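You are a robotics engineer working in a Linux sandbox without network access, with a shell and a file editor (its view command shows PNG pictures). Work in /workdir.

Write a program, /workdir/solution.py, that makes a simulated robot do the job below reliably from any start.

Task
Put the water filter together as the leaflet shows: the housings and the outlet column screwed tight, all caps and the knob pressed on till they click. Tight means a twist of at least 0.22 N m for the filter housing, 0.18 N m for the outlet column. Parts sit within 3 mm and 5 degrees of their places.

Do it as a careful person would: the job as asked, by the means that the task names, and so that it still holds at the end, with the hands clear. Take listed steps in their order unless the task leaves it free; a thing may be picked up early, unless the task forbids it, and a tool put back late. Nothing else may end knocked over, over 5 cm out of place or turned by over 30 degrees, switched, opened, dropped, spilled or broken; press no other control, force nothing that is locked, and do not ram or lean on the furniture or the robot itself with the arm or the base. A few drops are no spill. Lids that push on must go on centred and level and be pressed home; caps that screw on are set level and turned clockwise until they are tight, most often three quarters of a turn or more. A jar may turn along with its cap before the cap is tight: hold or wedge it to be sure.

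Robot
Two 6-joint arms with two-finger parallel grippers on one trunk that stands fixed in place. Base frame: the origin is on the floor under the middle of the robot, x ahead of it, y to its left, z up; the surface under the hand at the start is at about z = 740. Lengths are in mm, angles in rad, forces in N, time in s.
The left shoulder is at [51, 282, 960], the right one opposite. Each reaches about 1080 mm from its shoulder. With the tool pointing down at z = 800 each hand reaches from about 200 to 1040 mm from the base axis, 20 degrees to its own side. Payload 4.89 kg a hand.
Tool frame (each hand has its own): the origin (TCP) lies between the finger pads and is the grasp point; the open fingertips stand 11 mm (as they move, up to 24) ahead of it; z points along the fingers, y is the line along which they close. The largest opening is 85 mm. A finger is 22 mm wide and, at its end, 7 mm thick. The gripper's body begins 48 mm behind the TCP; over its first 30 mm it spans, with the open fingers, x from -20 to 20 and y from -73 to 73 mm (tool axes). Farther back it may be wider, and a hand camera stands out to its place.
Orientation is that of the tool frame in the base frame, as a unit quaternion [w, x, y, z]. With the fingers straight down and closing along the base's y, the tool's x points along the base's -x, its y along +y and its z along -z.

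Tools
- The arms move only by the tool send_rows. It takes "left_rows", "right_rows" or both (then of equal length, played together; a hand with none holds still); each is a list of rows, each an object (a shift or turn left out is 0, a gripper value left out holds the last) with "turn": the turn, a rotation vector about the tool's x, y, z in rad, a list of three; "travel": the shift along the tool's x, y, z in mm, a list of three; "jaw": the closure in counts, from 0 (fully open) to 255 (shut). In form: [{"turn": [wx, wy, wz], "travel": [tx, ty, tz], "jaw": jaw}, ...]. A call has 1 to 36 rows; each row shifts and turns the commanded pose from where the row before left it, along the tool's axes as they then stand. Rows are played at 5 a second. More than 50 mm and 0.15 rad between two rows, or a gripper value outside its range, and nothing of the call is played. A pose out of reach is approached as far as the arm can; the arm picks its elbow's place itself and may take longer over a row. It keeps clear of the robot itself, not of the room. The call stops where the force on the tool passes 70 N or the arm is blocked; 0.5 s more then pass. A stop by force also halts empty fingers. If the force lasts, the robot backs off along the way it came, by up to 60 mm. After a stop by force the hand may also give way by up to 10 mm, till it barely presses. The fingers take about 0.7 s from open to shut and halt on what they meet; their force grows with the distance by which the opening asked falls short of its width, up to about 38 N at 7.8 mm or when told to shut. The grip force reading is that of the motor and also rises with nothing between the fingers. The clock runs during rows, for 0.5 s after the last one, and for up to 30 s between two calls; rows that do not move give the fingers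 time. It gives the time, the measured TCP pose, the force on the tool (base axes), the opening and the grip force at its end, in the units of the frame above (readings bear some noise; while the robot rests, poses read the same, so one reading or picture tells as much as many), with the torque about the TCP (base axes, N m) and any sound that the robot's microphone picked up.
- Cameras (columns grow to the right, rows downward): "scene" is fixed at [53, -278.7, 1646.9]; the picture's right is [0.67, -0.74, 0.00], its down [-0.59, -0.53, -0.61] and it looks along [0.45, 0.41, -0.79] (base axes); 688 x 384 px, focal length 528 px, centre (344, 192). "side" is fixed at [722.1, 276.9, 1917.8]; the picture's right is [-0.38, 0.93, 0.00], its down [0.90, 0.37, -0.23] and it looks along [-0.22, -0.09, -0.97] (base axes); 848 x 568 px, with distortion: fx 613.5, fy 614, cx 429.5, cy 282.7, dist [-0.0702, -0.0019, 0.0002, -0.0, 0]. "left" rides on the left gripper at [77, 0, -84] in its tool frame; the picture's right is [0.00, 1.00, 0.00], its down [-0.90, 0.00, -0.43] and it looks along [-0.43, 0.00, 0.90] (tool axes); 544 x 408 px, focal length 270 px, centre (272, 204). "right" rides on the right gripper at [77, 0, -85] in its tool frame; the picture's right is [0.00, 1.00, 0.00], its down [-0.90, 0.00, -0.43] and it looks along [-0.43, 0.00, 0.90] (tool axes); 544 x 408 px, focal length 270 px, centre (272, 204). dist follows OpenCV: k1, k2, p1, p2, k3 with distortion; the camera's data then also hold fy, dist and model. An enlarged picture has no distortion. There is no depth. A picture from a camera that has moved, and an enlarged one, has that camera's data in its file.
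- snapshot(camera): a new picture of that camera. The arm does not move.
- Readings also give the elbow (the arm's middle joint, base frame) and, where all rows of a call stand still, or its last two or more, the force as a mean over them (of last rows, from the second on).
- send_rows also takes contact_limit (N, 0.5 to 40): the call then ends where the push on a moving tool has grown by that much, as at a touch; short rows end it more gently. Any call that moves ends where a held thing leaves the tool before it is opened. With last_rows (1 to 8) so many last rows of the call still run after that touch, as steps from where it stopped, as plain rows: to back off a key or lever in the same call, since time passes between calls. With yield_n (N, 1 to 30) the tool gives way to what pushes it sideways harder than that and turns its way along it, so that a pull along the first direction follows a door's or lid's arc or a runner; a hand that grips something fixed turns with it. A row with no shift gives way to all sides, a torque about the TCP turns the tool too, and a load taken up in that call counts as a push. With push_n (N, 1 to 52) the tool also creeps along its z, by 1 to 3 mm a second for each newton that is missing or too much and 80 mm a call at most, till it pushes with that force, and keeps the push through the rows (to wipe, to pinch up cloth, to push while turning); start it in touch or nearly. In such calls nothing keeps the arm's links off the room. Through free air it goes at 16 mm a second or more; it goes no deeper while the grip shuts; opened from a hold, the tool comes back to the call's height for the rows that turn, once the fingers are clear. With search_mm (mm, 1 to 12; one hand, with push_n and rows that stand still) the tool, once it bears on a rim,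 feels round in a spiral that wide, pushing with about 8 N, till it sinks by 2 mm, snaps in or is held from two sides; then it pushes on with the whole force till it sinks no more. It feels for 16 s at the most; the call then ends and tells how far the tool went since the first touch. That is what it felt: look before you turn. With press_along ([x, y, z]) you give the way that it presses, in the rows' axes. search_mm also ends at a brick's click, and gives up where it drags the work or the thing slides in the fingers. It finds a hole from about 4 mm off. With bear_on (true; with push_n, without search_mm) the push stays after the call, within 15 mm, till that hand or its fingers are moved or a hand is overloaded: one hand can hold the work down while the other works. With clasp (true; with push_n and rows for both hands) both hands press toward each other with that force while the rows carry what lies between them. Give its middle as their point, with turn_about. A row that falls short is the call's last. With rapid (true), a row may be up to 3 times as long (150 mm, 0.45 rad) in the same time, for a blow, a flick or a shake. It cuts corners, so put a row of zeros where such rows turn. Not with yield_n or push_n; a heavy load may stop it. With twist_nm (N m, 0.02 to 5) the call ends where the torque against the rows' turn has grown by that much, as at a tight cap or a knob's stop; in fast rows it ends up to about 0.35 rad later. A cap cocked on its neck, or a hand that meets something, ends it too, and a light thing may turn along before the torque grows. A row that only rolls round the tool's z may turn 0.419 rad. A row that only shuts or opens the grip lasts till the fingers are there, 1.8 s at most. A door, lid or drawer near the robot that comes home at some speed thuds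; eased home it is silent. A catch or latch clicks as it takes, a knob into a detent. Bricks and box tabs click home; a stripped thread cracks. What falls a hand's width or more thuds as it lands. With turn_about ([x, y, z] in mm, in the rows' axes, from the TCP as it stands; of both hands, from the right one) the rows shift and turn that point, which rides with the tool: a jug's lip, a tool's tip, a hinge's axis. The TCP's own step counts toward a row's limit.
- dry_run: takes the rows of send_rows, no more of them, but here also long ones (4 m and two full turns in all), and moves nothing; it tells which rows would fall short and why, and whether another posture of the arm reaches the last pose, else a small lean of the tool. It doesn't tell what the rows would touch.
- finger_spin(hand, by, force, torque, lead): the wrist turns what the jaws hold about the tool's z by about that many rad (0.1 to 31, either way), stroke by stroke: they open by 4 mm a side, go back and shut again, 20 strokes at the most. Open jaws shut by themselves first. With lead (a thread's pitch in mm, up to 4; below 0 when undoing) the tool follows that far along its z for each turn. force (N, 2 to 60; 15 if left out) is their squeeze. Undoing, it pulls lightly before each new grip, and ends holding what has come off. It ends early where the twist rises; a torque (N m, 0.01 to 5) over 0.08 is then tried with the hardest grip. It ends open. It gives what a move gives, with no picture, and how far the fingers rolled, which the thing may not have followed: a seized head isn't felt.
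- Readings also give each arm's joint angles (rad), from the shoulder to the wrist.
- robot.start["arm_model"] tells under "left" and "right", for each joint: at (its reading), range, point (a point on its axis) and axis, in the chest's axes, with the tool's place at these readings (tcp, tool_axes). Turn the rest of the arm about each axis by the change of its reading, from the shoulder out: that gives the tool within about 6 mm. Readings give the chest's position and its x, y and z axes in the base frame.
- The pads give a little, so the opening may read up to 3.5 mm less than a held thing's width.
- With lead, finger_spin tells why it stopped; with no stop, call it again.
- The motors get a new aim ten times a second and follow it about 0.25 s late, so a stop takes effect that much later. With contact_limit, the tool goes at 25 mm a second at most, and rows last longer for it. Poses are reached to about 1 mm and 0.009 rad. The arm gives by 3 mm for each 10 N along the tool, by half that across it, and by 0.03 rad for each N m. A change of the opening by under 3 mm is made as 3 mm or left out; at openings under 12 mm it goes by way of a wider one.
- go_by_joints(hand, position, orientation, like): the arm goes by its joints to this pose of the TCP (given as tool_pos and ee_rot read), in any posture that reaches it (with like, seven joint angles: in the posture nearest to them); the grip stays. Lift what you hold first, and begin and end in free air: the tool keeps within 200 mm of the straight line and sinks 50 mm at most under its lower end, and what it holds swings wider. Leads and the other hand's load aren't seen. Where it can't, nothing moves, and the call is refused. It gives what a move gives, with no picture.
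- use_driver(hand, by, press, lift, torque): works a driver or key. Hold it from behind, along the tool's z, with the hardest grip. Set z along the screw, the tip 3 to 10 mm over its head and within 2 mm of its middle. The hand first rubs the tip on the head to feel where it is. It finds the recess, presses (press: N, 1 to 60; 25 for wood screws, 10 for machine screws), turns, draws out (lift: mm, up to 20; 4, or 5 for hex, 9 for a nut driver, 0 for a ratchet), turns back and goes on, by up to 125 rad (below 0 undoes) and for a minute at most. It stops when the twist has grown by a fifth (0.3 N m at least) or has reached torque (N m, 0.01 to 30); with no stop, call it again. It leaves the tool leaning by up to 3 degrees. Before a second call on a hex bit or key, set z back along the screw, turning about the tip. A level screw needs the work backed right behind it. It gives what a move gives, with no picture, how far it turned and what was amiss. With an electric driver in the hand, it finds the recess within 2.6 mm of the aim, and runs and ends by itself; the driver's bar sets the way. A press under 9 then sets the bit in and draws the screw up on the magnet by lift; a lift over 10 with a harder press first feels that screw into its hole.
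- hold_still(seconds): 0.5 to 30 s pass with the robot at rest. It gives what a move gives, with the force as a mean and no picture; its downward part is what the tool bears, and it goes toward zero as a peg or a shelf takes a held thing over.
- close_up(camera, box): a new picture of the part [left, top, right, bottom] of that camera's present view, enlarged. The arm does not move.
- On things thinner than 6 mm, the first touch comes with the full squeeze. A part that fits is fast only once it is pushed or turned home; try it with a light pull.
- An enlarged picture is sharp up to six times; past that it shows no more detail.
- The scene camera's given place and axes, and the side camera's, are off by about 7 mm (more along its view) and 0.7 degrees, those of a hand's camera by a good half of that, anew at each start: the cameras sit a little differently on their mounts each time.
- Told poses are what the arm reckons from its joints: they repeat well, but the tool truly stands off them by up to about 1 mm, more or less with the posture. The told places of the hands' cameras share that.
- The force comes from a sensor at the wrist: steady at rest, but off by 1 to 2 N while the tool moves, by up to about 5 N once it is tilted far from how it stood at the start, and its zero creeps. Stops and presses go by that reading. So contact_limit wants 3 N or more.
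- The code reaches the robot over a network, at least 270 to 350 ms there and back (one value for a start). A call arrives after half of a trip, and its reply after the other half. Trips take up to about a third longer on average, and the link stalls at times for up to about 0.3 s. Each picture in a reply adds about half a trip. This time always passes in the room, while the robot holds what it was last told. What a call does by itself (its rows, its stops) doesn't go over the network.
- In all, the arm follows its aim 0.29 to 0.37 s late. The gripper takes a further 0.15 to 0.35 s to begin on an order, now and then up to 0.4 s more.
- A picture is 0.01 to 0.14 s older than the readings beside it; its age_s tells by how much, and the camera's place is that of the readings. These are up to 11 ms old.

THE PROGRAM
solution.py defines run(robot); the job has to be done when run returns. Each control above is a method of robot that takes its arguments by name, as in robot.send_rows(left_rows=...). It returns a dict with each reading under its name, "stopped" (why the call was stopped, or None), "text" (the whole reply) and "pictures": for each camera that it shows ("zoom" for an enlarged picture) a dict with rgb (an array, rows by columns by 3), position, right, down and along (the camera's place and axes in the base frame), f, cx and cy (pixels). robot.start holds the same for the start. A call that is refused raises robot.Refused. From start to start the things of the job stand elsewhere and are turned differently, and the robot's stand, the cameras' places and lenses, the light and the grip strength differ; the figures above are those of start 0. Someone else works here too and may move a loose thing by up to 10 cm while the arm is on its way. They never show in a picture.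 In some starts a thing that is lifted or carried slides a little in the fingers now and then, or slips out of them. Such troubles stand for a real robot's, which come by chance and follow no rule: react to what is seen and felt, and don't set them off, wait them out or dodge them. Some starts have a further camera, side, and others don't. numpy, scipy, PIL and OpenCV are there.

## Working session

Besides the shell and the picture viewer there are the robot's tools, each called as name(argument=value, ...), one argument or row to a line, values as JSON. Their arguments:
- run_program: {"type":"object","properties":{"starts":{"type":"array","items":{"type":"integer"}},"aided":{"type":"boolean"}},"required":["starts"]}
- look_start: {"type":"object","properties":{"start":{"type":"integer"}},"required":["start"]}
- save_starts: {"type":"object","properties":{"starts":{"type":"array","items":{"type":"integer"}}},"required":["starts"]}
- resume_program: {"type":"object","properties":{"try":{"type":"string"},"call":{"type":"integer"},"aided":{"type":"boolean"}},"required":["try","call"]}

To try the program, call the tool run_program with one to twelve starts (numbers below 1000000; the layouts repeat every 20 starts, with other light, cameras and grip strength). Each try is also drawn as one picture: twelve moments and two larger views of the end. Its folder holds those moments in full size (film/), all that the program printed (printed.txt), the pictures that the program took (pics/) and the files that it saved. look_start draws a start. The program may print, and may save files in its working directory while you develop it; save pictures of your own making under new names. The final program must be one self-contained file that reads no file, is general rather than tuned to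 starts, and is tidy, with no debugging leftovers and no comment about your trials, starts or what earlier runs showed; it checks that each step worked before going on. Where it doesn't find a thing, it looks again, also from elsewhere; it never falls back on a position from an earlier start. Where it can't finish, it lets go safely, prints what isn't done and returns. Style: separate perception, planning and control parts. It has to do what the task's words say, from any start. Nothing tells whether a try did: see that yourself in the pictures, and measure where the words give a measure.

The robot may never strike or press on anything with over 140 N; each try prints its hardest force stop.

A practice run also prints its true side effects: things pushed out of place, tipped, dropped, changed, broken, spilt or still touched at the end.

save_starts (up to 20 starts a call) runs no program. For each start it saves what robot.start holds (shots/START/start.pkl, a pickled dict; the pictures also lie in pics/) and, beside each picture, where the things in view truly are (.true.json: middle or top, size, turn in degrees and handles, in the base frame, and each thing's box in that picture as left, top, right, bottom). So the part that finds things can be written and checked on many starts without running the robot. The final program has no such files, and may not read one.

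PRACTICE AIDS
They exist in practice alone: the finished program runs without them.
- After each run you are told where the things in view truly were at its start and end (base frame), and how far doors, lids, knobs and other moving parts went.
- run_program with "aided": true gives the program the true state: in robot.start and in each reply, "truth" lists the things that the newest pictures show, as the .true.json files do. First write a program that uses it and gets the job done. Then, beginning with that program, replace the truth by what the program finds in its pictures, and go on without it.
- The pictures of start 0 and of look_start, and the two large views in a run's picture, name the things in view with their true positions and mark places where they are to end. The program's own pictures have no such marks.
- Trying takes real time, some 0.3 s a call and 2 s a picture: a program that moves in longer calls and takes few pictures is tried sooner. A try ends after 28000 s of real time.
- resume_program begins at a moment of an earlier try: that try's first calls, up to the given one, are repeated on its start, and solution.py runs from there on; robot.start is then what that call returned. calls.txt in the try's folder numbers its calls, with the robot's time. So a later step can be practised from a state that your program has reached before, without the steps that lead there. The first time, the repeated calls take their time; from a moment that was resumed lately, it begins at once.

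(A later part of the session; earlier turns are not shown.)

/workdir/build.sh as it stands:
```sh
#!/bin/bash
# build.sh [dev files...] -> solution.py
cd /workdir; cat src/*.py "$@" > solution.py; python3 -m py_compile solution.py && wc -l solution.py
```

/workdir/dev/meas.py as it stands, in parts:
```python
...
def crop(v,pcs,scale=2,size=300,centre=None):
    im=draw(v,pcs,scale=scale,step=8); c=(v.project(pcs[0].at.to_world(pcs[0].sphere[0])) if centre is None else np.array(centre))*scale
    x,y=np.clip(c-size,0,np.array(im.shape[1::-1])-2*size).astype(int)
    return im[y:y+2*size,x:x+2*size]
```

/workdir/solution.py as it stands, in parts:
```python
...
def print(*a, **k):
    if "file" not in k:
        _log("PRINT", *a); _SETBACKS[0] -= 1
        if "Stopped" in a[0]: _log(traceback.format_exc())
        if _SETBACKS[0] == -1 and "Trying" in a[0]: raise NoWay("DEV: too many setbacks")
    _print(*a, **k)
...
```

```bash
cd /workdir && mv src dev/src_untested_spout_neighbours && cp -r /tmp/src_044 src && ./build.sh && cmp solution.py runs/044_start110/solution.py && cmp solution.py /tmp/solution_044.py && echo "identical to the tested file" && grep -c -E "pickle|open\(|imwrite|truth|_log" solution.py
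python3 - <<'E'
import numpy as np, math
# end truth of batch 044: base (x, y, yaw), spout (x, y, z, yaw), the listed round parts (x, y)
T={110:((526,250,-99),(465,113,912,-99),[(515,179),(541,348),(529,264),(528,264),(542,349),(515,180),(504,107)]),
111:((449,196,91),(486,341,912,91),[(448,269),(450,96),(451,96),(449,183),(448,182),(448,268),(447,341)]),
112:((595,280,-96),(540,140,912,-97),[(596,294),(606,379),(606,380),(597,294),(587,208),(587,209),(588,209),(579,135)]),
113:((462,242,-80),(448,92,912,-80),[(473,170),(474,171),(445,340),(459,256),(459,255),(445,341),(486,99)]),
114:((434,110,-90),(394,-35,912,-91),[(434,38),(435,210),(434,124),(435,124),(434,39),(433,-34)]),
115:((520,165,-89),(482,19,912,-90),[(520,93),(519,179),(519,264),(518,265),(521,93),(519,178),(521,20)]),
116:((621,203,-101),(557,68,912,-101),[(640,301),(624,216),(625,216),(608,132),(609,132),(595,60)]),
117:((465,167,-87),(433,21,912,-87),[(469,96),(461,267),(469,95),(465,181),(468,95),(472,24)]),
118:((596,94,-88),(563,-52,912,-87),[(593,194),(599,22),(600,23),(596,108),(597,108),(602,-50)]),
119:((537,197,-85),(511,49,912,-86),[(528,297),(543,125),(529,297),(544,125),(536,211),(537,211),(528,296),(549,53)]),
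120:((601,200,-93),(556,57,912,-92),[(606,299),(606,300),(602,214),(603,213),(598,128),(598,129),(594,56)])}
for s,(b,sp,ps) in T.items():
    h=np.array([math.cos(math.radians(b[2])),math.sin(math.radians(b[2]))]); seats=[np.array(b[:2])+x*h for x in (-100,-14,72,146)]
    print(s,'worst offset %.1f mm'%max(min(np.linalg.norm(p-q) for q in seats) for p in map(np.array,ps)),'spout askew',sp[3]-b[2],'deg')
E
python3 - <<'E'
from PIL import Image, ImageDraw
import glob
out=Image.new('RGB',(4*480,3*420))
for i,s in enumerate(range(110,121)):
    f=sorted(glob.glob(f'/workdir/runs/044_start{s}/film/11_*'))[0]; im=Image.open(f).convert('RGB'); k=im.width/480
    cx,cy={110:(255,115),111:(250,95),112:(250,105),113:(315,115),114:(265,110),115:(260,135),116:(268,122),117:(260,135),118:(230,145),119:(235,90),120:(240,110)}[s]
    t=im.crop([int(v*k) for v in (cx-80,cy-70,cx+80,cy+70)]).resize((480,420),Image.LANCZOS); ImageDraw.Draw(t).text((4,4),str(s),fill='yellow'); out.paste(t,(i%4*480,i//4*420))
out.save('/workdir/pics/m.png')
E
```

```text
2683 solution.py
identical to the tested file
0
110 worst offset 1.5 mm spout askew 0 deg
111 worst offset 1.2 mm spout askew 0 deg
112 worst offset 0.8 mm spout askew -1 deg
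113 worst offset 1.9 mm spout askew 0 deg
114 worst offset 2.2 mm spout askew -1 deg
115 worst offset 1.8 mm spout askew -1 deg
116 worst offset 1.9 mm spout askew 0 deg
117 worst offset 2.9 mm spout askew 0 deg
118 worst offset 2.1 mm spout askew 1 deg
119 worst offset 1.6 mm spout askew -1 deg
120 worst offset 1.9 mm spout askew 1 deg
```

View /workdir/pics/m.png

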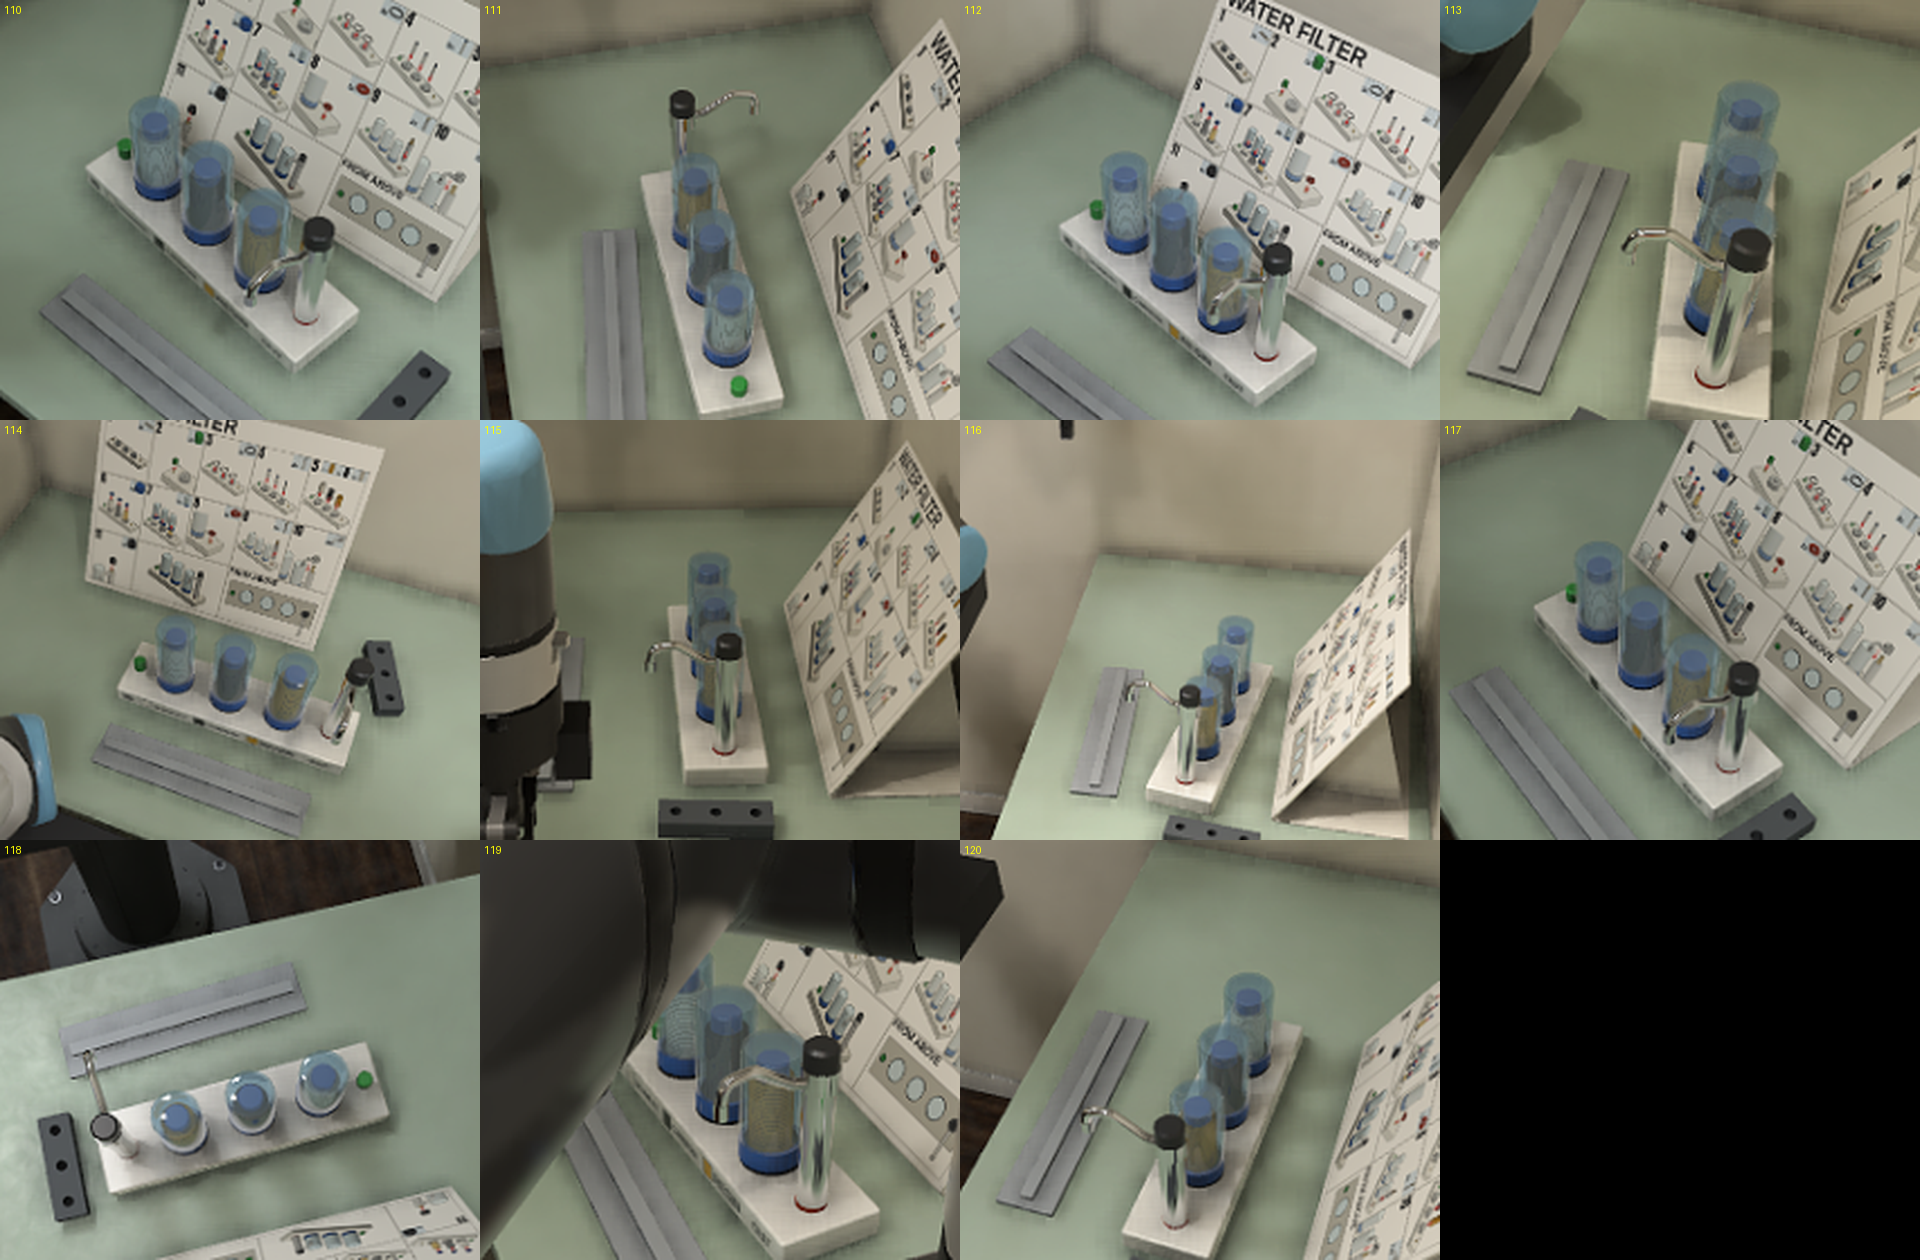

